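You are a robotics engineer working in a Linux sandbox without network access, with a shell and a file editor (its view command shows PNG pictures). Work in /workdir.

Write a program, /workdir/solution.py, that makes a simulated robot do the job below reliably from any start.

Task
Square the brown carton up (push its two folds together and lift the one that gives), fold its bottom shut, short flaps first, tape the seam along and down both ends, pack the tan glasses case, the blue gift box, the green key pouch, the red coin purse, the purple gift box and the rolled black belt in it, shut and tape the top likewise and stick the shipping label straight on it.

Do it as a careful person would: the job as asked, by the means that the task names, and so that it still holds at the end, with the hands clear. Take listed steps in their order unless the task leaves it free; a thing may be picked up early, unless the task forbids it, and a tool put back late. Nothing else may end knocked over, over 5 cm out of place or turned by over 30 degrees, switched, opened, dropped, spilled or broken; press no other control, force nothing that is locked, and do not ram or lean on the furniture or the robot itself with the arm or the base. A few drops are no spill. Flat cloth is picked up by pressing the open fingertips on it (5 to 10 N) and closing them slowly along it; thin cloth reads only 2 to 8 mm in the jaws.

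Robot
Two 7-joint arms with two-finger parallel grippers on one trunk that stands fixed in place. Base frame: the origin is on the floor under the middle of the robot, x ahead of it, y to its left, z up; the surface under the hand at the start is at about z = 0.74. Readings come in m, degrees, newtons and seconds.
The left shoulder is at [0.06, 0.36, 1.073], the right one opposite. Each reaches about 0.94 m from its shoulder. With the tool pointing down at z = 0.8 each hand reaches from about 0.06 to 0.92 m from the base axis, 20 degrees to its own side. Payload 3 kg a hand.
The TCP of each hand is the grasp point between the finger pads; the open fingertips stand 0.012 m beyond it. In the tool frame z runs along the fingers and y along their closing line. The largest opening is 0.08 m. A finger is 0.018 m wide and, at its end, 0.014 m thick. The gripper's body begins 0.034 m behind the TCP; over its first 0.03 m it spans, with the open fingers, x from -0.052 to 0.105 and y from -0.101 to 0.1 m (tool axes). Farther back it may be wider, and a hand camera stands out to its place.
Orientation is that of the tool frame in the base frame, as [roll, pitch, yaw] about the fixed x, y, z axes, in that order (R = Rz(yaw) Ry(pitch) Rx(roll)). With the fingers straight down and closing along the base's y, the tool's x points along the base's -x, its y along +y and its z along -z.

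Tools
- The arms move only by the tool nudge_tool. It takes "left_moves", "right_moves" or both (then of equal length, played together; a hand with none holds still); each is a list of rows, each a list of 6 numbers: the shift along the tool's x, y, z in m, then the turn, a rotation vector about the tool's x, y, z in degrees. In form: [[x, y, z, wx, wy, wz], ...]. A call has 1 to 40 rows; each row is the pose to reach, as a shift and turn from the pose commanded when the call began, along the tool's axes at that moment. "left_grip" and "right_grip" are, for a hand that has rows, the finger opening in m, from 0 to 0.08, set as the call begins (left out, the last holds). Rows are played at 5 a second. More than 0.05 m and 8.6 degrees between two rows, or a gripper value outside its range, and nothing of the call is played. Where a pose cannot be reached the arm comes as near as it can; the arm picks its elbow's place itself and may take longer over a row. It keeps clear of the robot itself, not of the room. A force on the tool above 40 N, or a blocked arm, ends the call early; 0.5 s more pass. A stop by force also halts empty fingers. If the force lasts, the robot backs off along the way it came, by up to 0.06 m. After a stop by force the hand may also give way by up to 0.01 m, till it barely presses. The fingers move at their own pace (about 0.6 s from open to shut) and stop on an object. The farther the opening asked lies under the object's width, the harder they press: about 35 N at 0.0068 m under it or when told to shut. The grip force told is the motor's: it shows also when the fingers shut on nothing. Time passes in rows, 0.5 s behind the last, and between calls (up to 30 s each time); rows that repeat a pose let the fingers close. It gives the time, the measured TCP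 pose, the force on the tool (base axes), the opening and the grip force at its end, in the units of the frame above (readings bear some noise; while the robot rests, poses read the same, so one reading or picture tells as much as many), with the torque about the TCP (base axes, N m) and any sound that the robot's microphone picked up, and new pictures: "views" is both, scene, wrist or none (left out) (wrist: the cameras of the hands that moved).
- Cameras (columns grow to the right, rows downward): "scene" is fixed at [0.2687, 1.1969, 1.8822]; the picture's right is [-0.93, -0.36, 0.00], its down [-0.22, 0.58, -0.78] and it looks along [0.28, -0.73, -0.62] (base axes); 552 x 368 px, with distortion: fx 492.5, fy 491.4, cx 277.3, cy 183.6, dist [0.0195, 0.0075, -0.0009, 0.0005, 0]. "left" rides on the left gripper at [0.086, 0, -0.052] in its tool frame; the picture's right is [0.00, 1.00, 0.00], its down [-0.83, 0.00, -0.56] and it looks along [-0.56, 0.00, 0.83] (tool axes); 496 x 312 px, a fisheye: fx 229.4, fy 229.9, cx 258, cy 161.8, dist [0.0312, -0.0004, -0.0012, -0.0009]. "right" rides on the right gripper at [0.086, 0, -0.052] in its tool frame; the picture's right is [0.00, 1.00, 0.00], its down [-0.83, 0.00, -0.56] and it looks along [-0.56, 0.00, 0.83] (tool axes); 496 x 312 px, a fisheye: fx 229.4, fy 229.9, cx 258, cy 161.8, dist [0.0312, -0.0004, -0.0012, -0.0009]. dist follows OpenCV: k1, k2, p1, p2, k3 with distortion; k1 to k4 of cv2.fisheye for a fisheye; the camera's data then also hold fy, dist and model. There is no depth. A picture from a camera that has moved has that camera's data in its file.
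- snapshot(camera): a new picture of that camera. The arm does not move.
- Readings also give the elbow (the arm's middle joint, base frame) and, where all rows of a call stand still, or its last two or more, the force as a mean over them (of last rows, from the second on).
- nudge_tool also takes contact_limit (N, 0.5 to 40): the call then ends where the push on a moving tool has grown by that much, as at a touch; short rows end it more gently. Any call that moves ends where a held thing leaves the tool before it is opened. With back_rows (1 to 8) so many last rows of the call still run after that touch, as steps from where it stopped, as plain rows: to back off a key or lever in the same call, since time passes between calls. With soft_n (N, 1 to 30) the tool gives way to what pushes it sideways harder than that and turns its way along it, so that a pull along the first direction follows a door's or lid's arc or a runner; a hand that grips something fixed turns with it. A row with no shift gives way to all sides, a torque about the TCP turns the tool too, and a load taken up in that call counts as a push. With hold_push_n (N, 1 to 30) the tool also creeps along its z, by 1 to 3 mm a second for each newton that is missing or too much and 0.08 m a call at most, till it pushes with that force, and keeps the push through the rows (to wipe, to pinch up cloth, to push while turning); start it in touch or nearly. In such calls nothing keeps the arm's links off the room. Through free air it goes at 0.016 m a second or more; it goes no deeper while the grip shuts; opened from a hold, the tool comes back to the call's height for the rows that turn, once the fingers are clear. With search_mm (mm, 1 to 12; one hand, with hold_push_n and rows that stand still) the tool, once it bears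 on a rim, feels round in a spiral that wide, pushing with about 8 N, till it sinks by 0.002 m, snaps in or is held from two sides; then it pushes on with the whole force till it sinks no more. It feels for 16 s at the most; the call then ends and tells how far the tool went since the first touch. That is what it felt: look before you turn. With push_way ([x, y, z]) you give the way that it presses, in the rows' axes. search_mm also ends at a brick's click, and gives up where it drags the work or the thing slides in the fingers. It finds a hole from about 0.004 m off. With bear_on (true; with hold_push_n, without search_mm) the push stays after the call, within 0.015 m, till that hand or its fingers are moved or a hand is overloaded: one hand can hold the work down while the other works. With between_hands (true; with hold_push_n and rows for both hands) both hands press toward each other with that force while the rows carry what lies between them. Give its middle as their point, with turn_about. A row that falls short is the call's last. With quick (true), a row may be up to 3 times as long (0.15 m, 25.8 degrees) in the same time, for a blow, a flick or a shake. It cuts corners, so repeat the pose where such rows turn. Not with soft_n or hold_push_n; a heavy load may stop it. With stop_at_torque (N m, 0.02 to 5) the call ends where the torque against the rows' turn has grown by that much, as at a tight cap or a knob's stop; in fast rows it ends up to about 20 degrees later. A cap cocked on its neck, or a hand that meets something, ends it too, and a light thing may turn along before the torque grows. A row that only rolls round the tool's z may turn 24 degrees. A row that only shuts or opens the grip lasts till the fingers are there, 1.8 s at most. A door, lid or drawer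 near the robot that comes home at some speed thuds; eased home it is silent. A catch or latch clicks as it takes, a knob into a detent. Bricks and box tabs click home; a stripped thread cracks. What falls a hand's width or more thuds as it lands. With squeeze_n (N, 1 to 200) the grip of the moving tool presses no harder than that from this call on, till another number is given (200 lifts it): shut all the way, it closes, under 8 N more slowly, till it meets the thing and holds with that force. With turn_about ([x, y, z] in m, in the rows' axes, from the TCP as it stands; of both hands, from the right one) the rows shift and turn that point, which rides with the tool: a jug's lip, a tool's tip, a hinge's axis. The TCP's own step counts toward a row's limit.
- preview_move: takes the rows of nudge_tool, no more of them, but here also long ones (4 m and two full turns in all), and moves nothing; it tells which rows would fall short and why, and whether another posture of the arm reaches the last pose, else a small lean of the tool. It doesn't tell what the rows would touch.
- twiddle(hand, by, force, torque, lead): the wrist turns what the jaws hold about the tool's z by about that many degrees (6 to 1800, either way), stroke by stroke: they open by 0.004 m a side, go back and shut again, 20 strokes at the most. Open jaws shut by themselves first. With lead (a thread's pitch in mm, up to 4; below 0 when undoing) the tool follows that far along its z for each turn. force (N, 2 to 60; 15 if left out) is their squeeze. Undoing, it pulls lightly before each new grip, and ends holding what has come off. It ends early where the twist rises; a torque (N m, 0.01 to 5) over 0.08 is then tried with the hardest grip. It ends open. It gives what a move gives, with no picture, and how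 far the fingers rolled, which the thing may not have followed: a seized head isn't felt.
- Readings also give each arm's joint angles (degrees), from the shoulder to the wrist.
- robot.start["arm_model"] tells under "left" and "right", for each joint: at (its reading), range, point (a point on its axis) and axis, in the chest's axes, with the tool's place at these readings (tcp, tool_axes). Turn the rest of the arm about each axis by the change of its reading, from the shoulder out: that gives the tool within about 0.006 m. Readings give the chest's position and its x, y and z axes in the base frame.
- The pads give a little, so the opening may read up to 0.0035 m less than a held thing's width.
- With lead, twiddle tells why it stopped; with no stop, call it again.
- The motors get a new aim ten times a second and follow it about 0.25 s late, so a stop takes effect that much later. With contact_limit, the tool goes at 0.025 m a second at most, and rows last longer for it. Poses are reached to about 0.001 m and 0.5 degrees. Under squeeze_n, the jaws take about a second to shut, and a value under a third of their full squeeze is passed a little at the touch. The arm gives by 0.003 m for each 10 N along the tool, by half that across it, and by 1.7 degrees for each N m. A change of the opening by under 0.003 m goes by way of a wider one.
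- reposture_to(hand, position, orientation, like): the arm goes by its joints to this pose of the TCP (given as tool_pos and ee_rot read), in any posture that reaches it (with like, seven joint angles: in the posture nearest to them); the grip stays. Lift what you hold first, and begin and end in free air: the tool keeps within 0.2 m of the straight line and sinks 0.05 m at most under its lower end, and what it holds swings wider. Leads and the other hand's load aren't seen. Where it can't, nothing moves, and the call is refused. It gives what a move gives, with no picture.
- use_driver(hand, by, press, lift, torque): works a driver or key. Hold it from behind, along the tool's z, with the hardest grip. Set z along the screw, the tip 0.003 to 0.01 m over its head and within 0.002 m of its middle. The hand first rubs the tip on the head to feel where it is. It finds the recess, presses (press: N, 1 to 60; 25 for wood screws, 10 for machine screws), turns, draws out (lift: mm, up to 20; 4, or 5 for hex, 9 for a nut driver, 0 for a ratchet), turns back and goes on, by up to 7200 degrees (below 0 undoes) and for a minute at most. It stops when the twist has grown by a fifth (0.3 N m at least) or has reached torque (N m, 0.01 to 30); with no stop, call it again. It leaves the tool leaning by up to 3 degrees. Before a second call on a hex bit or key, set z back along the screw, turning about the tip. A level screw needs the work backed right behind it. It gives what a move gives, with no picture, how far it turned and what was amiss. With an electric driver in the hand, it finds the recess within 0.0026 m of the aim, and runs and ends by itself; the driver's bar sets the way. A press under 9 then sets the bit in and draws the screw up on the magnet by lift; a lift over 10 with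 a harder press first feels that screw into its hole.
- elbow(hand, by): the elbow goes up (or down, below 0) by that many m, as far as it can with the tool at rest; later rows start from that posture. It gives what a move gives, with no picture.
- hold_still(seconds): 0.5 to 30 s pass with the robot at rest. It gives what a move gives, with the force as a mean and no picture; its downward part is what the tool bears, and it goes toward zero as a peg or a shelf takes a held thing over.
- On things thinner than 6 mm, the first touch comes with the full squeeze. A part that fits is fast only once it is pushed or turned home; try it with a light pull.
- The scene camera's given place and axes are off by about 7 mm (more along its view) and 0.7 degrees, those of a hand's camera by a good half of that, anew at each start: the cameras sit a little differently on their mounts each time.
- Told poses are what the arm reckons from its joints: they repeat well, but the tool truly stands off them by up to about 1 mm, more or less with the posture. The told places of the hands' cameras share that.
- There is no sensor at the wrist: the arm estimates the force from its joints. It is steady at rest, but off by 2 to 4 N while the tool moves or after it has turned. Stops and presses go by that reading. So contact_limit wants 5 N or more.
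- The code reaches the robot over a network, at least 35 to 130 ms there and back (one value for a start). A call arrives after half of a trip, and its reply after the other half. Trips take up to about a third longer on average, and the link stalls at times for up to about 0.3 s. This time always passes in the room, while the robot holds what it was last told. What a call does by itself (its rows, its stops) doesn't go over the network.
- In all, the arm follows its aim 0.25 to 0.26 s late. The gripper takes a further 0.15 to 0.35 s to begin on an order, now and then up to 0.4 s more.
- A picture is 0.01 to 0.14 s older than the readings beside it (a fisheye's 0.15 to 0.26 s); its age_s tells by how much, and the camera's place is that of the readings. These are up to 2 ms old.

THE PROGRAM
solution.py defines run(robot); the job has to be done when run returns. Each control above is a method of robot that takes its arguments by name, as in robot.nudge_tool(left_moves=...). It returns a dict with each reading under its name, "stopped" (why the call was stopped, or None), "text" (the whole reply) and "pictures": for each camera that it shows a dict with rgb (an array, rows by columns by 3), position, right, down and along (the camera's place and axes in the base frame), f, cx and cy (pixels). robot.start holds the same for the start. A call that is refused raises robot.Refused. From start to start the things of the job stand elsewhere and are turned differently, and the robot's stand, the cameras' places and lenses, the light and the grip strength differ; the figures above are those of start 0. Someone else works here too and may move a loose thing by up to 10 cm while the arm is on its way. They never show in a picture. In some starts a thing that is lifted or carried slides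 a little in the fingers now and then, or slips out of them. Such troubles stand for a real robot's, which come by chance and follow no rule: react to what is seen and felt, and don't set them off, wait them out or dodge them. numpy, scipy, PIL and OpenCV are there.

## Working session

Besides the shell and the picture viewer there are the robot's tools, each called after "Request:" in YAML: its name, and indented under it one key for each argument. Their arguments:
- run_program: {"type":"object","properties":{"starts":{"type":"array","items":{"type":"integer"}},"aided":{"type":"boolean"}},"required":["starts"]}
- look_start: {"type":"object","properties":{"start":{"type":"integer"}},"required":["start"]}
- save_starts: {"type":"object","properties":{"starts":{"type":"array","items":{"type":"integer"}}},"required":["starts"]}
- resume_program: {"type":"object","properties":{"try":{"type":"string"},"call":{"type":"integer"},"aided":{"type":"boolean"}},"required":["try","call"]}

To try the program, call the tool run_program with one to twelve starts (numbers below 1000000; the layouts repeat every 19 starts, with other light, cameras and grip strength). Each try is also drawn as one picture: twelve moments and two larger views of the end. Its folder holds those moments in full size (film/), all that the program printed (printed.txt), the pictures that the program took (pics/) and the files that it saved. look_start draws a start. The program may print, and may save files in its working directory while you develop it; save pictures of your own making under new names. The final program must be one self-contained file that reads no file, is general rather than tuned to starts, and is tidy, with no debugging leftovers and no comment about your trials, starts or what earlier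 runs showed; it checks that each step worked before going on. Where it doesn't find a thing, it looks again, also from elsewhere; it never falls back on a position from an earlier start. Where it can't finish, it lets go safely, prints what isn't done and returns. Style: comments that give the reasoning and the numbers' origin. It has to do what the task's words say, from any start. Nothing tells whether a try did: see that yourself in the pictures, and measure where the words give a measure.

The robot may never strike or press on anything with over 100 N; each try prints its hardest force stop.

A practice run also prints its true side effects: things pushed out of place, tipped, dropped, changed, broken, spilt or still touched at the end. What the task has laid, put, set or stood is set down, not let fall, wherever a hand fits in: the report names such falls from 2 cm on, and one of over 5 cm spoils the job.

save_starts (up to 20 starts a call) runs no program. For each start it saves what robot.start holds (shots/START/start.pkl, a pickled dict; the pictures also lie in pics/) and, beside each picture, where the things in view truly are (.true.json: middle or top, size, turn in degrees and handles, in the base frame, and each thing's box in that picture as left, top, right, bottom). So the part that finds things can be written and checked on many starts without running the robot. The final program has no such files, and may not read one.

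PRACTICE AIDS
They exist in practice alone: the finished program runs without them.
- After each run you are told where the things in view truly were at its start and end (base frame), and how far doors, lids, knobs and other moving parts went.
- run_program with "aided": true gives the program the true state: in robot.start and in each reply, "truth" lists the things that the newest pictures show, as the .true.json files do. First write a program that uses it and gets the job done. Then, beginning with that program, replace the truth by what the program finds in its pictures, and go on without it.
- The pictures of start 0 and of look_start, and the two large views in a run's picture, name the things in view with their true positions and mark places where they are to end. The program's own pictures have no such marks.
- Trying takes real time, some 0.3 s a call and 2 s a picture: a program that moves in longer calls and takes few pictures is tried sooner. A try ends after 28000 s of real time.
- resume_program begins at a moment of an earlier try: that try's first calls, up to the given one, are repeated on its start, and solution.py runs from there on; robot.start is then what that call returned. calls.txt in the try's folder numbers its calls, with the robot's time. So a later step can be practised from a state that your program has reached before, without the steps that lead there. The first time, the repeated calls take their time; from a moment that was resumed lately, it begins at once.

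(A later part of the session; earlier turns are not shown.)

```bash
cd /workdir && cat src/a_geometry.py src/b_things.py src/e_motions.py
```

```text
"""Erect a flat carton, tape its bottom, pack six things, tape its top and label it.

Lengths are in m, angles in degrees, forces in N; a pose is a 4 x 4 matrix in the base frame.
Every place comes from the hand cameras: models of known size are fitted to the outlines in
the pictures, and each thing is looked at again just before it is touched.
"""
from contextlib import suppress
from functools import partial
from itertools import chain, islice, product
from typing import NamedTuple

import cv2
import numpy as np
from scipy.ndimage import binary_fill_holes
from scipy.optimize import least_squares
from scipy.spatial import ConvexHull
from scipy.spatial.transform import Rotation

# ---------------------------------------------------------------------------- geometry

X, Y, Z = np.eye(3)
DOWN = np.diag([-1.0, 1.0, -1.0])       # fingers down, closing along y, camera toward the robot
HANDS = ("left", "right")
SIDE = {"left": 1, "right": -1}
OTHER = {"left": "right", "right": "left"}
TABLE = 0.74
TIP = 0.012                             # the fingertips stand this far beyond the TCP
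FINGER_HALF_WIDTH = 0.009
FINGER_THICKNESS = 0.014


class Trouble(Exception):
    """A step did not work; the text says what was seen or felt."""


def rot(axis, degrees):
    return cv2.Rodrigues(axis * np.radians(degrees))[0]


def pose(position=(0, 0, 0), rotation=np.eye(3)):
    result = np.eye(4)
    result[:3, :3], result[:3, 3] = rotation, position
    return result


def shift(x=0.0, y=0.0, z=0.0):
    return pose((x, y, z))


def level(x, y, yaw, z=TABLE):
    """The pose of something that stands level."""
    c, s = np.cos(np.radians(yaw)), np.sin(np.radians(yaw))
    return np.array([[c, -s, 0, x], [s, c, 0, y], [0, 0, 1, z], [0, 0, 0, 1]])


def at(place, rotation, point=(0, 0, TIP)):
    """The tool pose that brings a point of the tool to a place."""
    return pose(np.asarray(place, float) - rotation @ np.asarray(point, float), rotation)


def apply(frame, points):
    return np.asarray(points, float) @ frame[:3, :3].T + frame[:3, 3]


def unit(vector):
    return vector / (np.linalg.norm(vector) + 1e-12)


def inverse(frame):
    return pose(-frame[:3, :3].T @ frame[:3, 3], frame[:3, :3].T)


def turn_vector(rotation):
    return cv2.Rodrigues(np.ascontiguousarray(rotation))[0].ravel()


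def nudged(frame, change):
    """A frame after a shift along its own axes and a turn about them (a rotation vector in radians)."""
    return frame @ pose(change[:3], cv2.Rodrigues(change[3:])[0])


def yaw_of(place):
    return np.degrees(np.arctan2(place[1, 0], place[0, 0]))


def flattened(place):
    """The same place and heading, but level on the table."""
    return level(*place[:2, 3], yaw_of(place))


def between(a, b, share):
    turn = cv2.Rodrigues(turn_vector(a[:3, :3].T @ b[:3, :3]) * share)[0]
    return pose(a[:3, 3] * (1 - share) + b[:3, 3] * share, a[:3, :3] @ turn)


def apart(a, b):
    """Distance and angle between two poses."""
    return (np.linalg.norm(a[:3, 3] - b[:3, 3]),
            np.degrees(np.linalg.norm(turn_vector(a[:3, :3].T @ b[:3, :3]))))


def offset(a, b, per_degree=0.002):
    """How far apart two poses are as one length: a degree moves the carton's ends by 2 mm, an item's by 1."""
    return np.dot(apart(a, b), (1, per_degree))


def steps_needed(a, b, step, turn):
    distance, angle = apart(a, b)
    return max(1, int(np.ceil(max(distance / step, angle / turn) - 1e-6)))


def wrap(degrees, period=360):
    return (degrees + period / 2) % period - period / 2


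def sweep(start, end, step):
    """Evenly spaced values from start to end, both included, at most step apart."""
    return np.linspace(start, end, int(np.ceil(abs(end - start) / step)) + 1)


def sin(degrees):
    return np.sin(np.radians(degrees))


def cos(degrees):
    return np.cos(np.radians(degrees))


# ---------------------------------------------------------------------------- the things
# All sizes in this section are measured on the things themselves.

def rectangle(x0, x1, y0, y1):
    return np.array([[x0, y0], [x1, y0], [x1, y1], [x0, y1]], float)


def rounded(length, width, radius, x=0.0, y=0.0):
    """A rectangle with round corners; a disc if both sides are twice the radius."""
    angles = np.arange(9, 360, 18)
    ring = np.column_stack([cos(angles), sin(angles)])
    return radius * ring + np.sign(ring) * [length / 2 - radius, width / 2 - radius] + [x, y]


def disc(x, y, radius):
    return rounded(2 * radius, 2 * radius, radius, x, y)


def prism(outline, z0, z1):
    """A convex part, as its lower and upper ring of corners."""
    return np.array([np.column_stack([outline, np.full(len(outline), z)]) for z in (z0, z1)])


class Shape:
    """Convex parts that share their colours, with sample points along their edges.

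    heights are those at which the whole ground plan lies within the thing.
    """

    def __init__(self, colours, heights, parts, spacing=0.005):
        self.colours, self.heights, self.parts = colours, heights, parts
        points, tangents = [], []
        for low, high in parts:
            for starts, ends in ((low, np.roll(low, 1, 0)), (high, np.roll(high, 1, 0)), (low, high)):
                for start, end in zip(starts, ends):
                    length = np.linalg.norm(end - start)
                    count = int(length / spacing + 0.7)
                    points += [start + (end - start) * (i + 0.5) / count for i in range(count)]
                    tangents += [(end - start) / length] * count
        self.points, self.tangents = np.array(points), np.array(tangents)


class Item:
    """A thing to pack. Its frame lies on the table under its middle, x along its length."""

    def __init__(self, colours, length, width, height, padded=False):
        self.length, self.width, self.height = length, width, height
        self.round, self.padded = length == width, padded
        self.grip_height = 0.8 * height     # so high that the fingertips stay off the floor in a tilt
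        if padded:                          # its rounded cover looks 2 mm larger all round than it grips
            part = prism(rounded(length + 0.004, width + 0.004, 0.013), 0.004, height - 0.004)
        elif self.round:
            part = prism(disc(0, 0, width / 2), 0, height)
        elif length == height:              # a round thing on its rim
            part = prism(disc(0, height / 2, height / 2), -width / 2, width / 2)[..., [0, 2, 1]]
        else:
            part = prism(rectangle(-length / 2, length / 2, -width / 2, width / 2), 0, height)
        self.shape = Shape(colours, (0.25 * height, 0.75 * height), [part], 0.004)


CASE, PURSE, BELT = "tan glasses case", "red coin purse", "rolled black belt"
BLUE, GREEN, PURPLE = "blue gift box", "green key pouch", "purple gift box"
CARTON, GUN, LABEL = "carton", "tape gun", "shipping label"
ITEMS = {
    GREEN: Item(["green"], 0.084, 0.040, 0.022, padded=True),
    PURSE: Item(["red"], 0.074, 0.050, 0.024, padded=True),
    CASE: Item(["tan", "tape", "card"], 0.134, 0.049, 0.032, padded=True),
    PURPLE: Item(["purple"], 0.070, 0.045, 0.028),
    BLUE: Item(["blue"], 0.095, 0.058, 0.022),
    BELT: Item(["dark", "beige"], 0.056, 0.056, 0.030),
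}
# What has slipped from the fingers may land on a narrow face; until it is laid flat it counts as another item.
ATTITUDES = {name: [name, f"{name} on its side", f"{name} on end"] for name in ITEMS}
ITEMS.update({ATTITUDES[name][index]: Item(item.shape.colours, along, item.height, up, item.padded)
              for name, item in ITEMS.items()
              for index, along, up in ((1, item.length, item.width), (2, item.width, item.length))})

# The gun lies on its side. It is gripped as near its heavy roll as the fingers fit; its frame is on
# the table under that place, x toward the roller. It is known by its red handle and hub.
GUN_GRIP = pose((0, 0, 0.029), DOWN)
GUN_HANDLE_WIDTH = 0.022
GUN_SHAPE = Shape(["red"], [0.042], [prism(rectangle(-0.120, 0.008, -0.011, 0.011), 0.015, 0.043),
                                     prism(disc(0.071, 0.026, 0.038), 0.053, 0.055)])

# The label's frame is on the table under its middle, x from its free end into the feeder.
LABEL_LENGTH, LABEL_WIDTH, FEEDER_HEIGHT = 0.114, 0.076, 0.075
LABEL_OUTLINE = rectangle(-LABEL_LENGTH / 2, LABEL_LENGTH / 2, -LABEL_WIDTH / 2, LABEL_WIDTH / 2)
LABEL_SHAPE = Shape(["white"], [FEEDER_HEIGHT], [prism(LABEL_OUTLINE, FEEDER_HEIGHT - 0.0002, FEEDER_HEIGHT)])

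# The carton: inner length and width, board, flaps, and the flaps' creases from the walls' middle.
LENGTH, WIDTH, BOARD, FLAP = 0.240, 0.170, 0.004, 0.085
SHORT_CREASE, LONG_CREASE = 0.047, 0.051
END, FLANK = LENGTH / 2 + BOARD, WIDTH / 2 + BOARD      # outer faces of the short and long walls
FLAP_END = LONG_CREASE + FLAP
FOLD = (LENGTH + WIDTH) / 2                             # the flat carton's folds from its middle
CARD = ["card", "tan", "tape", "beige"]                 # card looks richer in shadow, paler at a slant

# The flat carton's frame: x along its folds, away from the robot. The right fold is the higher.
FLAT_SHAPE = Shape(["card"], [0.007], [prism(rectangle(-FLAP_END, FLAP_END, -FOLD, 0.032), 0.010, 0.014),
                                       prism(rectangle(-0.132, 0.132, -FOLD, FOLD), 0.005, 0.008),
                                       prism(rectangle(-FLAP_END, FLAP_END, -0.032, FOLD), 0.0, 0.004)], 0.008)


def tube_shape(angle):
    """The opened carton lying on a long wall, its short walls at this angle to the table.

    As with the flat one, its frame is under the middle between the folds.
    """
    rise = WIDTH * np.array([-cos(angle), sin(angle)]) + [0, BOARD]
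    left, right = (np.array([side * (LENGTH / 2 + BOARD * sin(angle)) - rise[0] / 2, BOARD / 2]) for side in (1, -1))
    section = np.array([right, left, left + rise, right + rise])
    return Shape(CARD, (0.01, rise[1]), [np.roll(prism(section, -0.134, 0.134), 1, axis=2)], 0.008)


def box_shape(middle, short=None, long=None):
    """The standing carton, x along its seam, with the middle of its walls at this height.

    short and long are the angles of the upper flaps (0 upright, 90 shut), one for both or one for each,
    the one toward +x or +y first; None leaves them out.
    """
    parts = [prism(rectangle(-x, x, -y, y), 0.002, middle + LONG_CREASE)       # the walls leave the corners open
             for x, y in ((END, WIDTH / 2 - 0.001), (LENGTH / 2 - 0.001, FLANK))]
    for yaw, reach, half, crease, angle in ((0, END, WIDTH / 2, SHORT_CREASE, short),
                                            (90, FLANK, LENGTH / 2, LONG_CREASE, long)):
        if angle is not None:
            flap = prism(rectangle(-BOARD / 2, BOARD / 2, 0.002 - half, half - 0.002), 0, FLAP)
            hinge = (reach - BOARD / 2, 0, middle + crease)
            parts += [apply(level(0, 0, yaw + turn, 0) @ pose(hinge, rot(Y, -bend)), flap)
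                      for turn, bend in zip((0, 180), np.broadcast_to(angle, 2))]
    return Shape(CARD, (0.01, middle + SHORT_CREASE), parts, 0.008)


# ---------------------------------------------------------------------------- the hands' poses
# Each function gives tool poses in the frame of the thing that is worked on.

def pressing_flat(hand, depth):
    """Open fingertips on the flat carton's walls, whose top slopes from 14 to 8 mm toward the left."""
    height = 0.014 if hand == "right" else 0.011
    return at((0, SIDE[hand] * 0.11, height - depth), rot(Z, -90 * SIDE[hand]) @ DOWN)


def pushing_left_fold(angle, preload):
    """The fingers' sides against the low fold, while the short walls stand at this angle.

    They begin flush with the card's edges: a push on an outer corner would lock the carton shut.
    """
    rotation = rot(X, np.interp(angle, [10, 40], [-3.5, -10])) @ rot(Z, -90) @ DOWN
    fold = FOLD - WIDTH * (1 - cos(angle)) / 2
    heel, tip, *housing = np.array([[FINGER_HALF_WIDTH, 0, TIP], [-FINGER_HALF_WIDTH, 0, TIP],
                                    [-0.052, 0, -0.05], [-0.052, 0, -0.1]]) @ rotation.T
    height = 0.001 - heel[2]
    # As the wall gets steep it meets the gripper's housing, which then does the pushing.
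    y = max([fold - tip[1]] + [fold - (height + p[2] - BOARD) * cos(angle) / sin(angle) - p[1] for p in housing])
    return pose((0, y - preload, height), rotation)


def lifting_right_fold(angle, preload):
    """The outer fingertip on the short wall's edge, close to the high fold's crease.

    As the fold opens, its two edges form a notch that keeps the fingertip. The hand leans so that
    the inner finger clears the top wall, and rests on it in the end.
    """
    foot = pose((0, WIDTH * (1 + cos(angle)) / 2 - FOLD, BOARD), rot(X, -angle))
    return at(apply(foot, (0, preload - WIDTH, -0.0015)),
              rot(X, np.interp(angle, [60, 88], [8, 3])) @ DOWN, (0, -0.04, TIP))


def bending_walls(angle, depth):
    """Past square: the inner fingertip presses on the top wall and carries it along. The hand leans for reach."""
    rotation = rot(X, np.interp(angle, [90, 110], [2, -2])) @ rot(Y, np.interp(angle, [90, 131], [0, -18])) @ DOWN
    spot = (-FINGER_HALF_WIDTH, 0.08 - LENGTH / 2 - WIDTH * cos(angle), 2 * BOARD + WIDTH * sin(angle) - depth)
    return at(spot, rotation, (FINGER_HALF_WIDTH, 0.04, TIP))


def clamping(hand, reach, up, roll, lean=0):
    """Fingertips against a wall that is reach from the carton's middle, the hand pointing inward.

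    With roll 0 the fingers close along x; lean raises the wrist, about the fingertips' upper edge.
    """
    side, edge = SIDE[hand], FINGER_HALF_WIDTH * np.sign(lean)
    inward = np.column_stack([Z, -side * X, -side * Y])
    return pose((0, 0, up), rot(Y, roll)) @ at((0, side * reach, edge), inward @ rot(Y, -lean), (edge, 0, TIP))


def clamping_low(hand, room):
    """At a long wall, with the wrists raised so that the arms clear the table."""
    return clamping(hand, FLANK + room, 0.01, 0, 30)


def on_flap(hinge, angle, radius, proud):
    """(outward, up) of a place on a flap that is folded inward by angle, proud of its mid-plane."""
    return hinge - radius * sin(angle) + proud * cos(angle), radius * cos(angle) + proud * sin(angle)


def folding_short(hand, angle):
    """The inner finger folds a short flap. The frame is at the creases' height, the seam along y.

    The gripper with its camera is as deep as the carton is wide; 27 mm ahead of the middle it
    passes between the long flaps. Up to 90 degrees the fingertip's outer edge bears, then its inner.
    """
    side = SIDE[hand]
    out, up = on_flap(END - BOARD / 2, angle, 0.055, 0.003)
    if angle < 0:
        out, up = END + 0.001 - FLAP * sin(angle), 0.055
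    out += np.interp(angle, [90, 110], [FINGER_THICKNESS, 0])
    return at((0.027, side * out, up), DOWN, (0, -side * 0.04, TIP))


def folding_long(hand, angle):
    """Both fingertips fold a long flap. The frame is at the creases' height, the seam along x."""
    side = SIDE[hand]
    out, up = on_flap(FLANK - BOARD / 2, angle, 0.055, 0.003)
    if angle < 0:
        out, up = FLANK + 0.001 - FLAP * sin(angle), 0.055
    edge = FINGER_HALF_WIDTH * np.sign(angle - 62)
    return at((0, side * out, up), rot(X, -25 * side) @ rot(Z, -90 * side) @ DOWN, (edge, 0, TIP))


def spreading_long(hand, angle):
    """From inside, the fingers' sides draw a long flap outward by this angle."""
    side = SIDE[hand]
    out, up = on_flap(FLANK - BOARD / 2, -angle, 0.065, -BOARD / 2)
    return at((0, side * out, up), rot(X, -10 * side) @ rot(Z, -90 * side) @ DOWN, (FINGER_HALF_WIDTH, 0, TIP))


def spreading_short(hand, angle):
    """Astride a short flap, the inner finger draws it outward by this angle."""
    side = SIDE[hand]
    out, up = on_flap(END - BOARD / 2, -angle, 0.065, -BOARD / 2)
    return at((0, side * out, up), DOWN, (0, -side * 0.03, TIP))


# The left hand holds the shut long flaps: first astride the seam, then from the side, off the tape.
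HOLD_ASTRIDE = at((-0.06, 0, 0), rot(Y, -15) @ DOWN)
HOLD_ASIDE = at((0.03, 0.065, -0.003), rot(X, -35) @ rot(Z, -90) @ DOWN, (FINGER_HALF_WIDTH, 0, TIP))
ROLLER = np.array([-0.170, -0.034, 0])      # the roller's axle in the frame of the hand that holds the gun
ROLLER_RADIUS = 0.0125
ON_WALL = END + ROLLER_RADIUS               # the axle's distance from the middle as the roller meets an end wall


def taping(x, z, lean):
    """The gun's roller over the seam. With lean 0 the handle is upright; below 0 it leans to the robot."""
    return at((x, 0, z), rot(Z, 90) @ rot(X, lean) @ np.column_stack([Z, -Y, X]), ROLLER)


# Leaning by 15 degrees, and 8 mm ahead of the middle, the gripper just fits down into the carton.
PACK_LEAN, PACK_AHEAD = 15, 0.008


def grasping(item, turn, lean=PACK_LEAN, ahead=PACK_AHEAD):
    """The fingers shut across the item, ahead of its middle; with a lean above 0 the camera's side is raised."""
    return level(0, 0, turn, 0) @ pose((ahead, 0, item.grip_height), rot(Y, lean) @ DOWN)


def inside(y, height, tilt=0):
    """The hand in the carton. The frame is on its floor, the seam along y."""
    return pose((PACK_AHEAD, y, height), rot(X, tilt) @ rot(Y, PACK_LEAN) @ DOWN)


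# The label bends like three stiff thirds; the first stands out over the feeder's edge. Any flatter
# than this pitch, the wrist runs out of range and the gripper's body meets the carton's top.
TAB, TAB_PITCH, TAB_HELD = LABEL_LENGTH / 3, 55, 0.018


def pinching_tab(bend=TAB_PITCH):
    """(tool, opening) with the tab's end on the lower pad, while the tab is bent up by this angle.

    The frame is at the middle of the flat label. The tab is flush with the pads when they meet.
    """
    opening = 2 * TAB * sin(TAB_PITCH - bend)
    end = (-TAB / 2 - TAB * cos(bend), 0, TAB * sin(bend))
    return at(end, rot(Y, TAB_PITCH - 90) @ rot(Z, -90) @ DOWN, (0, -opening / 2, TIP - TAB_HELD)), opening


def laying_label(angle, room):
    """The held label's far end stays in place, room above the frame, while the rest sinks from this angle."""
    return shift(2 * TAB * (1 - cos(angle)), 0, 2 * TAB * sin(angle) + room) @ pinching_tab()[0]


def holding_label(height):
    """The right fingertips over the label's far third; the hand leans so that the two forearms stay apart."""
    return at((TAB, 0, height), rot(Z, 135) @ rot(Y, -31) @ DOWN, (FINGER_HALF_WIDTH, 0, TIP))
```

```bash
cd /workdir && cat src/f_plan.py
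```

```text
# ---------------------------------------------------------------------------- planning

class Solid:
    """The room that a thing takes, as blocks (x0, x1, y0, y1, z0, z1, radius of the upright edges)."""

    def __init__(self, *blocks):
        blocks = np.array(blocks, float)
        self.centres = (blocks[:, 0:6:2] + blocks[:, 1:6:2]) / 2
        self.halves = (blocks[:, 1:6:2] - blocks[:, 0:6:2]) / 2
        self.radii = blocks[:, 6]
        rims = []
        for centre, half, radius in zip(self.centres, self.halves, self.radii):
            ring = rounded(*2 * half[:2], radius + 1e-6)
            for a, b in zip(ring, np.roll(ring, 1, 0)):
                count = int(np.linalg.norm(b - a) / 0.012 + 0.9)
                rims += [centre + np.r_[a + (b - a) * i / count, 0] for i in range(count)]
        self.rim = np.array(rims)

    def distance(self, place, points):
        beyond = abs(apply(inverse(place), points)[:, None] - self.centres) - self.halves
        flat = beyond[..., :2] + self.radii[:, None]
        flat = np.linalg.norm(np.maximum(flat, 0), axis=2) + np.minimum(flat.max(2), 0) - self.radii
        both = np.stack([flat, beyond[..., 2]], 2)
        return (np.linalg.norm(np.maximum(both, 0), axis=2) + np.minimum(both.max(2), 0)).min()


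def centred(half_x, half_y, z0, z1, radius=0.0):
    return -half_x, half_x, -half_y, half_y, z0, z1, radius


SOLIDS = {
    GUN: Solid((-0.122, 0.008, -0.011, 0.011, 0, 0.045, 0), (0.016, 0.126, -0.029, 0.081, 0, 0.058, 0.055),
               (0.098, 0.188, -0.047, 0.01, 0, 0.056, 0.012), (-0.022, 0.038, 0.03, 0.047, 0, 0.008, 0)),
    LABEL: Solid((-0.034, 0.086, -0.06, 0.06, 0, FEEDER_HEIGHT, 0), (-0.06, 0, -0.04, 0.04, 0.04, 0.078, 0)),
    **{name: Solid(centred(item.length / 2, item.width / 2, 0, item.height, item.width / 2 * item.round))
       for name, item in ITEMS.items()}}
FLAT_SOLID = Solid(centred(FLAP_END, FOLD, 0, 0.014))
SQUARING_ROOM = Solid(centred(FLAP_END, FOLD, 0, 0.05), centred(0.04, FOLD + 0.03, 0, 0.05))
ELBOW_ROOM = Solid(centred(0.07, 0.07, 0, 0.05, 0.07))      # round an item that a hand is to get at
TURNING_RADIUS = np.hypot(END, FLANK)
TURNING_ROOM = Solid(centred(TURNING_RADIUS, TURNING_RADIUS, 0, 0.05, TURNING_RADIUS))
# What the gun and the hanging label add to the hand that carries them, as points in its frame.
GUN_LOAD = np.array([apply(inverse(GUN_GRIP), SOLIDS[GUN].rim * [1, 1, k]) for k in (0, 2)])
LABEL_LOAD = prism(rectangle(-LABEL_WIDTH / 2, LABEL_WIDTH / 2, -0.02, 0), 0, LABEL_LENGTH)

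# The height of the walls' middle: on the open top flaps, and on the shut bottom.
ON_FLAPS, ON_BOTTOM = FLAP_END, LONG_CREASE + 0.001
FLOOR = 2 * BOARD
SPREAD = -33                # flaps that were bent out by 70 degrees rest here


def standing(middle, short=None, long=None):
    """The shape and the solid of the standing carton, for these angles of its upper flaps."""
    top = middle + LONG_CREASE
    blocks = [centred(END, FLANK, 0, top + (BOARD if long is None else FLAP))]
    if SPREAD in np.ravel(long):
        blocks.append(centred(LENGTH / 2, FLANK + 0.05, top + 0.03, top + 0.075))
    if short == SPREAD:
        blocks.append(centred(END + 0.05, WIDTH / 2, top + 0.03, top + 0.075))
    return box_shape(middle, short, long), Solid(*blocks)


def lying(angle):
    """The same for the opened carton on its side."""
    return tube_shape(angle), Solid(centred(FLAP_END, END + 0.015 + WIDTH * cos(angle) / 2, 0, 2 * FLANK * sin(angle)))


def tent_card(points):
    """(solid, pose) of a card that leans back by about 20 degrees and covers these points of the map."""
    place = max((level(*points[:, :2].mean(0), yaw) for yaw in range(-24, 25, 2)),
                key=lambda frame: apply(inverse(frame), points)[:, 0].min())
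    x, y, _ = apply(inverse(place), points).T
    tiers = [(x.min() + z / 3, x.min() + 0.15, y.min(), y.max(), z, z + 0.06, 0) for z in sweep(0, 0.24, 0.06)]
    return Solid(*tiers), place


def clearance(points, obstacles):
    """The least distance of the points from the (solid, pose) pairs."""
    return min([solid.distance(place, points) for solid, place in obstacles], default=1.0)


def gap(solid, place, obstacles):
    """The least distance of a solid from the obstacles; below 0 where one is in the other."""
    return min([min(other.distance(there, apply(place, solid.rim)), solid.distance(place, apply(there, other.rim)))
                for other, there in obstacles], default=1.0)


def swept(poses, points):
    return np.vstack([apply(tool, points) for tool in poses])


def things(places, names):
    return [(SOLIDS[name], places[name]) for name in names if name in places]


def station_at(y):
    """Where the carton is taped. Only near this line can the right arm both reach the far wall with
    the gun upright and fold up enough for the near one; it follows from the arm's joint ranges."""
    left = max(y, 0)
    return level(0.645 - 0.15 * left, y, -12 + 35 * left)


def across(station):
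    """The carton bottom up with its seam along y, so that each hand has a short flap."""
    return level(0.645, station[1, 3], -90)


def packing_place(station):
    """The same for the top; on the left it is brought near enough for the right hand to reach into it."""
    y = min(station[1, 3], 0.1)
    return level(0.645 - 0.45 * max(y, 0), y, -90)


def plan_station(places):
    """The station nearest the middle with room to turn the carton over and to reach gun and label."""
    fixed, carton, options = things(places, (GUN, LABEL)), standing(ON_FLAPS)[1], []
    fetching = swept([places[GUN] @ GUN_GRIP,
                      places[LABEL] @ shift(-0.02, 0, FEEDER_HEIGHT) @ pinching_tab(0)[0]], hand_points(0.06))
    for y in np.arange(-0.08, 0.165, 0.01):
        station = station_at(y)
        clamps = [station @ shift(z=ON_BOTTOM) @ clamping(hand, FLANK + room, 0.01, 0, 30)
                  for hand in HANDS for room in (0, 0.02)]
        room = min(gap(TURNING_ROOM, station, fixed), clearance(swept(clamps, hand_points(0.07)), fixed),
                   carton.distance(station, fetching),
                   *(gap(carton, between(place(station), station, share), fixed)
                     for place in (across, packing_place) for share in (0, 0.3, 0.6)))
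        crowd = sum(gap(TURNING_ROOM, station, [item]) < 0.015 for item in things(places, ITEMS))
        options.append((abs(y) + 0.05 * crowd + 20 * max(0, 0.02 - room), y))
    return station_at(min(options)[1])


def plan_drag(places):
    """A way for the flat carton to a place near the table's edge with room for the fingers at both folds.

    The gun and the feeder must not be touched; items cost extra, as they have to be moved first.
    """
    start, fixed, loose = places[CARTON], things(places, (GUN, LABEL)), things(places, ITEMS)
    hands = np.vstack([swept([pushing_left_fold(2, -0.01)], hand_points(0.04)),
                       swept([lifting_right_fold(2, -0.01)], hand_points(0.08)),
                       swept([shift(z=FLANK) @ clamping(hand, END + 0.025, 0.05, -55) for hand in HANDS],
                             hand_points(0.035))])
    goals = []
    for y, yaw in product(start[1, 3] + np.arange(-0.08, 0.085, 0.01), range(-15, 16, 5)):
        goal = level(0.615, y, yaw)
        room = min(gap(SQUARING_ROOM, goal, fixed), clearance(apply(goal, hands), fixed))
        crowd = sum(gap(SQUARING_ROOM, goal, [item]) < 0.01 for item in loose)
        goals.append((0.3 * abs(y - start[1, 3]) + 0.002 * abs(yaw) + 0.05 * crowd + 20 * max(0, 0.015 - room), goal))
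    goal = min(goals, key=lambda option: option[0])[1]
    ways = []
    for dx, dy, share in product((0, 0.03), np.arange(-0.03, 0.035, 0.01), (0, 0.5, 1)):
        via = pose(between(start, goal, 0.5)[:3, 3] + [dx, dy, 0], between(start, goal, share)[:3, :3])
        way = subdivide([start, via, goal], 0.015, 4)
        squeeze = max(0.006 - gap(FLAT_SOLID, place, fixed) for place in way)
        crowd = sum(gap(*item, [(FLAT_SOLID, place) for place in way]) < 0.003 for item in loose)
        ways.append((dx + abs(dy) + 0.02 * abs(share - 0.5) + 0.05 * crowd + 30 * max(0, squeeze), way))
    return min(ways, key=lambda option: option[0])[1]


APPROACH = shift(z=-0.07)       # from here the hand camera looks straight at what is to be gripped
UP = shift(z=0.07)
JAW_ROOM = 0.018                # the fingers open this much wider than the thing


def can_work(hand, tool, opening, obstacles):
    """Whether the hand can come to this pose, with 6 mm to spare all round."""
    flange = tool[:3, 3] - WRIST_TO_TCP * tool[:3, 2] - SHOULDER[hand]
    along = flange @ tool[:3, 2]
    if np.hypot(along, np.sqrt(flange @ flange - along ** 2) - WRIST_OFFSET) > 0.713:       # upper arm and forearm
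        return False
    in_and_out = [tool @ APPROACH, tool @ shift(z=-0.03), tool, shift(z=0.03) @ tool, UP @ tool]
    points = swept(in_and_out, hand_points(opening))
    if points[:, 2].min() < TABLE + 0.002 or clearance(points, obstacles) < 0.006:
        return False
    postures = from_park(hand, [tool @ APPROACH, tool])
    if not postures:
        return False
    arm = arm_points(hand, postures[-1])
    return min(clearance(arm, obstacles), arm[:, 2].min() - TABLE) > ARM_RADIUS


def hands_for(place):
    """The hands that may reach a place, the nearer first."""
    return sorted((hand for hand in HANDS if SIDE[hand] * place[1, 3] > -0.2),
                  key=lambda hand: -SIDE[hand] * place[1, 3])


def turns_for(place, spacing):
    """The ways the hand can be turned on a thing, those with the camera toward the robot first."""
    return sorted(range(0, 360, spacing), key=lambda turn: -(place @ level(0, 0, turn, 0))[0, 0])


class Hold(NamedTuple):
    """A hand on an item: the tool in the item's frame, the fingers' opening before they take hold,
    and the width that they then shut on (0 where they only press on its top)."""
    hand: str
    tool: np.ndarray
    opening: float
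    width: float = 0.0

    def works(self, place, obstacles):
        return can_work(self.hand, place @ self.tool, self.opening, obstacles)


def packing_hold(name, place, obstacles):
    """A grasp with which the item can go straight into the carton, or None."""
    item = ITEMS[name]
    if clearance(swept([shift(z=z) @ place for z in (0.05, 0.13)], SOLIDS[name].rim), obstacles) < 0.003:
        return None     # an end of it lies under the label's tab or under a spread flap
    holds = (Hold(hand, grasping(item, turn), item.width + JAW_ROOM, item.width)
             for hand, turn in product(hands_for(place), turns_for(place, 15 if item.round else 180)))
    return next((hold for hold in holds if hold.works(place, obstacles)), None)


def carrying_holds(name, place):
    """Grasps that only have to move the item, the most upright first."""
    item = ITEMS[name]
    spacing = 30 if item.round else 90 if item.length < 0.072 else 180
    for lean, hand, turn in product((0, 10, -10, 20, -20, 30, 38), hands_for(place), turns_for(place, spacing)):
        width = item.length if turn % 180 else item.width
        yield Hold(hand, grasping(item, turn, lean, 0), min(0.08, width + JAW_ROOM), width)


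def toward_shoulder(hand, point):
    return (SHOULDER[hand] - point) * (1, 1, 0)


def spots_on(name, place):
    """(hand, point on the item's top): its middle, and then points ever nearer to that hand's shoulder."""
    top = apply(place, ITEMS[name].height * Z)
    for nearer, hand in product(np.arange(0, 0.045, 0.006), hands_for(place)):
        spot = top + nearer * unit(toward_shoulder(hand, top))
        if SOLIDS[name].distance(place, [spot - 0.01 * Z]) < -0.005:
            yield hand, spot


def touching(spot, rotation, y0, y1):
    """The tool pose that sets the lowest part of the fingertips, which span y0 to y1, on a spot."""
    tips = prism(rectangle(-FINGER_HALF_WIDTH, FINGER_HALF_WIDTH, y0, y1), TIP, TIP)[0]
    heights = tips @ rotation[2]
    return at(spot, rotation, tips[heights < heights.min() + 0.001].mean(0))


def sliding_holds(name, place):
    """Shut fingertips on the item's top.

    The hand always leans, for under flat fingertips an item may wedge; leaning, it also reaches farther.
    """
    for (hand, spot), lean, toward, turn in product(spots_on(name, place), (15, 25, 33, 40, 46, 52),
                                                    range(0, 360, 20), turns_for(np.eye(4), 15)):
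        rotation = rot(Z, toward) @ rot(Y, lean) @ rot(Z, turn) @ DOWN
        yield Hold(hand, inverse(place) @ touching(spot, rotation, -0.016, 0.016), 0.004)


def stretching_holds(name, place):
    """The tip of one wide open finger, in line with shoulder and wrist: that reaches another 25 mm."""
    for (hand, spot), side in product(spots_on(name, place), (1, -1)):
        line, inner, outer = unit(spot - SHOULDER[hand]), side * 0.04, side * (0.04 + FINGER_THICKNESS)
        from_wrist = unit(np.array([0, outer + side * WRIST_OFFSET, WRIST_TO_TCP + TIP]))
        camera_up = Rotation.align_vectors([line, unit(Z - line[2] * line)], [from_wrist, X])[0].as_matrix()
        for roll in range(-30, 21, 5):
            yield Hold(hand, inverse(place) @ touching(spot, rot(line, side * roll) @ camera_up, inner, outer), 0.08)


def plan_shift(name, place, obstacles, reserved, bare, rather_carried):
    """(hold, goal) that brings an item to where it can be packed from, or at least picked up; or None.

    The first of the reserved rooms is that of the open carton. Sliding is tried before carrying,
    as the fingers then need no room beside the item, unless it is among those rather carried.
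    """
    solid = SOLIDS[name]

    def on_table(spot):
        return bare[cells(apply(spot, solid.rim))].all()

    def ready(spot, margin):
        spot = flattened(spot)
        rim = apply(spot, solid.rim)
        return (on_table(spot) and clearance(rim, obstacles) > margin and clearance(rim, reserved) > 0.02
                and all(packing_hold(name, shift(*error) @ spot, obstacles + reserved[:1])
                        for error in ((0.008, 0.006), (0.008, -0.006))))

    least = min(gap(solid, place, obstacles) - 0.001, 0.008)
    slides = []
    for heading in range(0, 360, 15):
        for distance in np.arange(0.01, 0.2, 0.01):
            spot = shift(distance * cos(heading), distance * sin(heading)) @ place
            if not on_table(spot) or gap(solid, spot, obstacles) < least:
                break
            slides.append(spot)
    spots = [level(x, y, yaw) for x, y, yaw in
             product(np.arange(0.58, 0.85, 0.02), place[1, 3] + np.arange(-0.4, 0.41, 0.02), range(0, 360, 30))]
    for options in (slides, spots):
        options.sort(key=lambda spot: offset(spot, place, 0.0005))
    # The first few holds are the most upright; in a tight spot a wide choice is needed, as one must fit all the way.
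    presses, grasps = (list(islice((hold for hold in holds(name, place) if hold.works(place, obstacles)), count))
                       for holds, count in ((sliding_holds, 200), (carrying_holds, 4)))

    def graspable(spot):
        return any(hold.works(spot, obstacles) and hold.works(shift(0.01) @ spot, obstacles)
                   for hold in carrying_holds(name, spot))

    for holds, goals, good in (([] if name in rather_carried else presses[:4], slides, lambda spot: ready(spot, 0.03)),
                               (grasps, spots, lambda spot: ready(spot, 0.035)),
                               (presses[::5], slides, lambda spot: ready(spot, 0.008)),
                               ([] if grasps else presses, slides, graspable)):
        for goal in filter(good, goals if holds else []):
            for hold in holds:
                passed = [goal] if hold.width else subdivide([place, goal], 0.025, 90)[::-1]
                if all(hold.works(spot, obstacles) for spot in passed):
                    return hold, goal
    return None


def plan_toppling(name, place, obstacles):
    """(hold, goal) that draws the top of an upright item sideways, toward more room, until it tips over; or None."""
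    def room(way):
        landing = apply(place, [(0, way * ITEMS[name].height, 0.01)])
        return min(clearance(landing, obstacles), landing[0, 0] - 0.55, 0.04) - 0.01 * landing[0, 0]

    goal = place @ shift(y=max((1, -1), key=room) * (ITEMS[name].width + 0.01))
    return next(((hold, goal) for hold in sliding_holds(name, place)
                 if hold.works(place, obstacles) and hold.works(goal, obstacles)), None)


def plan_raking(name, place, obstacles):
    """(hold, goal) that draws an item from the very end of the arm's reach a little nearer; or None."""
    for hold in chain(sliding_holds(name, place), stretching_holds(name, place)):
        way = toward_shoulder(hold.hand, place[:3, 3])
        if np.linalg.norm(way) > 0.88 and hold.works(place, obstacles):     # up to there, an item can be gripped
            for swerve in (0, -20, 20, -40, 40, -60, 60):
                goal = shift(*0.03 * rot(Z, swerve) @ unit(way)) @ place
                if gap(SOLIDS[name], goal, obstacles) > 0.005 and hold.works(goal, obstacles):
                    return hold, goal
    return None


def plan_next_shift(name, places, around, reserved, bare, rather_carried):
    """(item, hold, goal) of the next move toward freeing this item: its own, or else a neighbour's.

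    around(*names) gives all obstacles but those named.
    """
    plan = plan_shift(name, places[name], around(name), reserved, bare, rather_carried)
    if plan:
        return name, *plan
    neighbours = [other for other in ITEMS if other in places and other != name]
    for other in sorted(neighbours, key=lambda other: apart(places[other], places[name])[0])[:2]:
        wish = plan_shift(name, places[name], around(name, other), reserved, bare, rather_carried)
        if wish:
            lane = [(ELBOW_ROOM, between(places[name], wish[1], share)) for share in (0, 0.5, 1)]
            plan = plan_shift(other, places[other], around(other), reserved + lane, bare, rather_carried)
            if plan:
                return other, *plan
    plan = plan_raking(name, places[name], around(name))
    return plan and (name, *plan)
```

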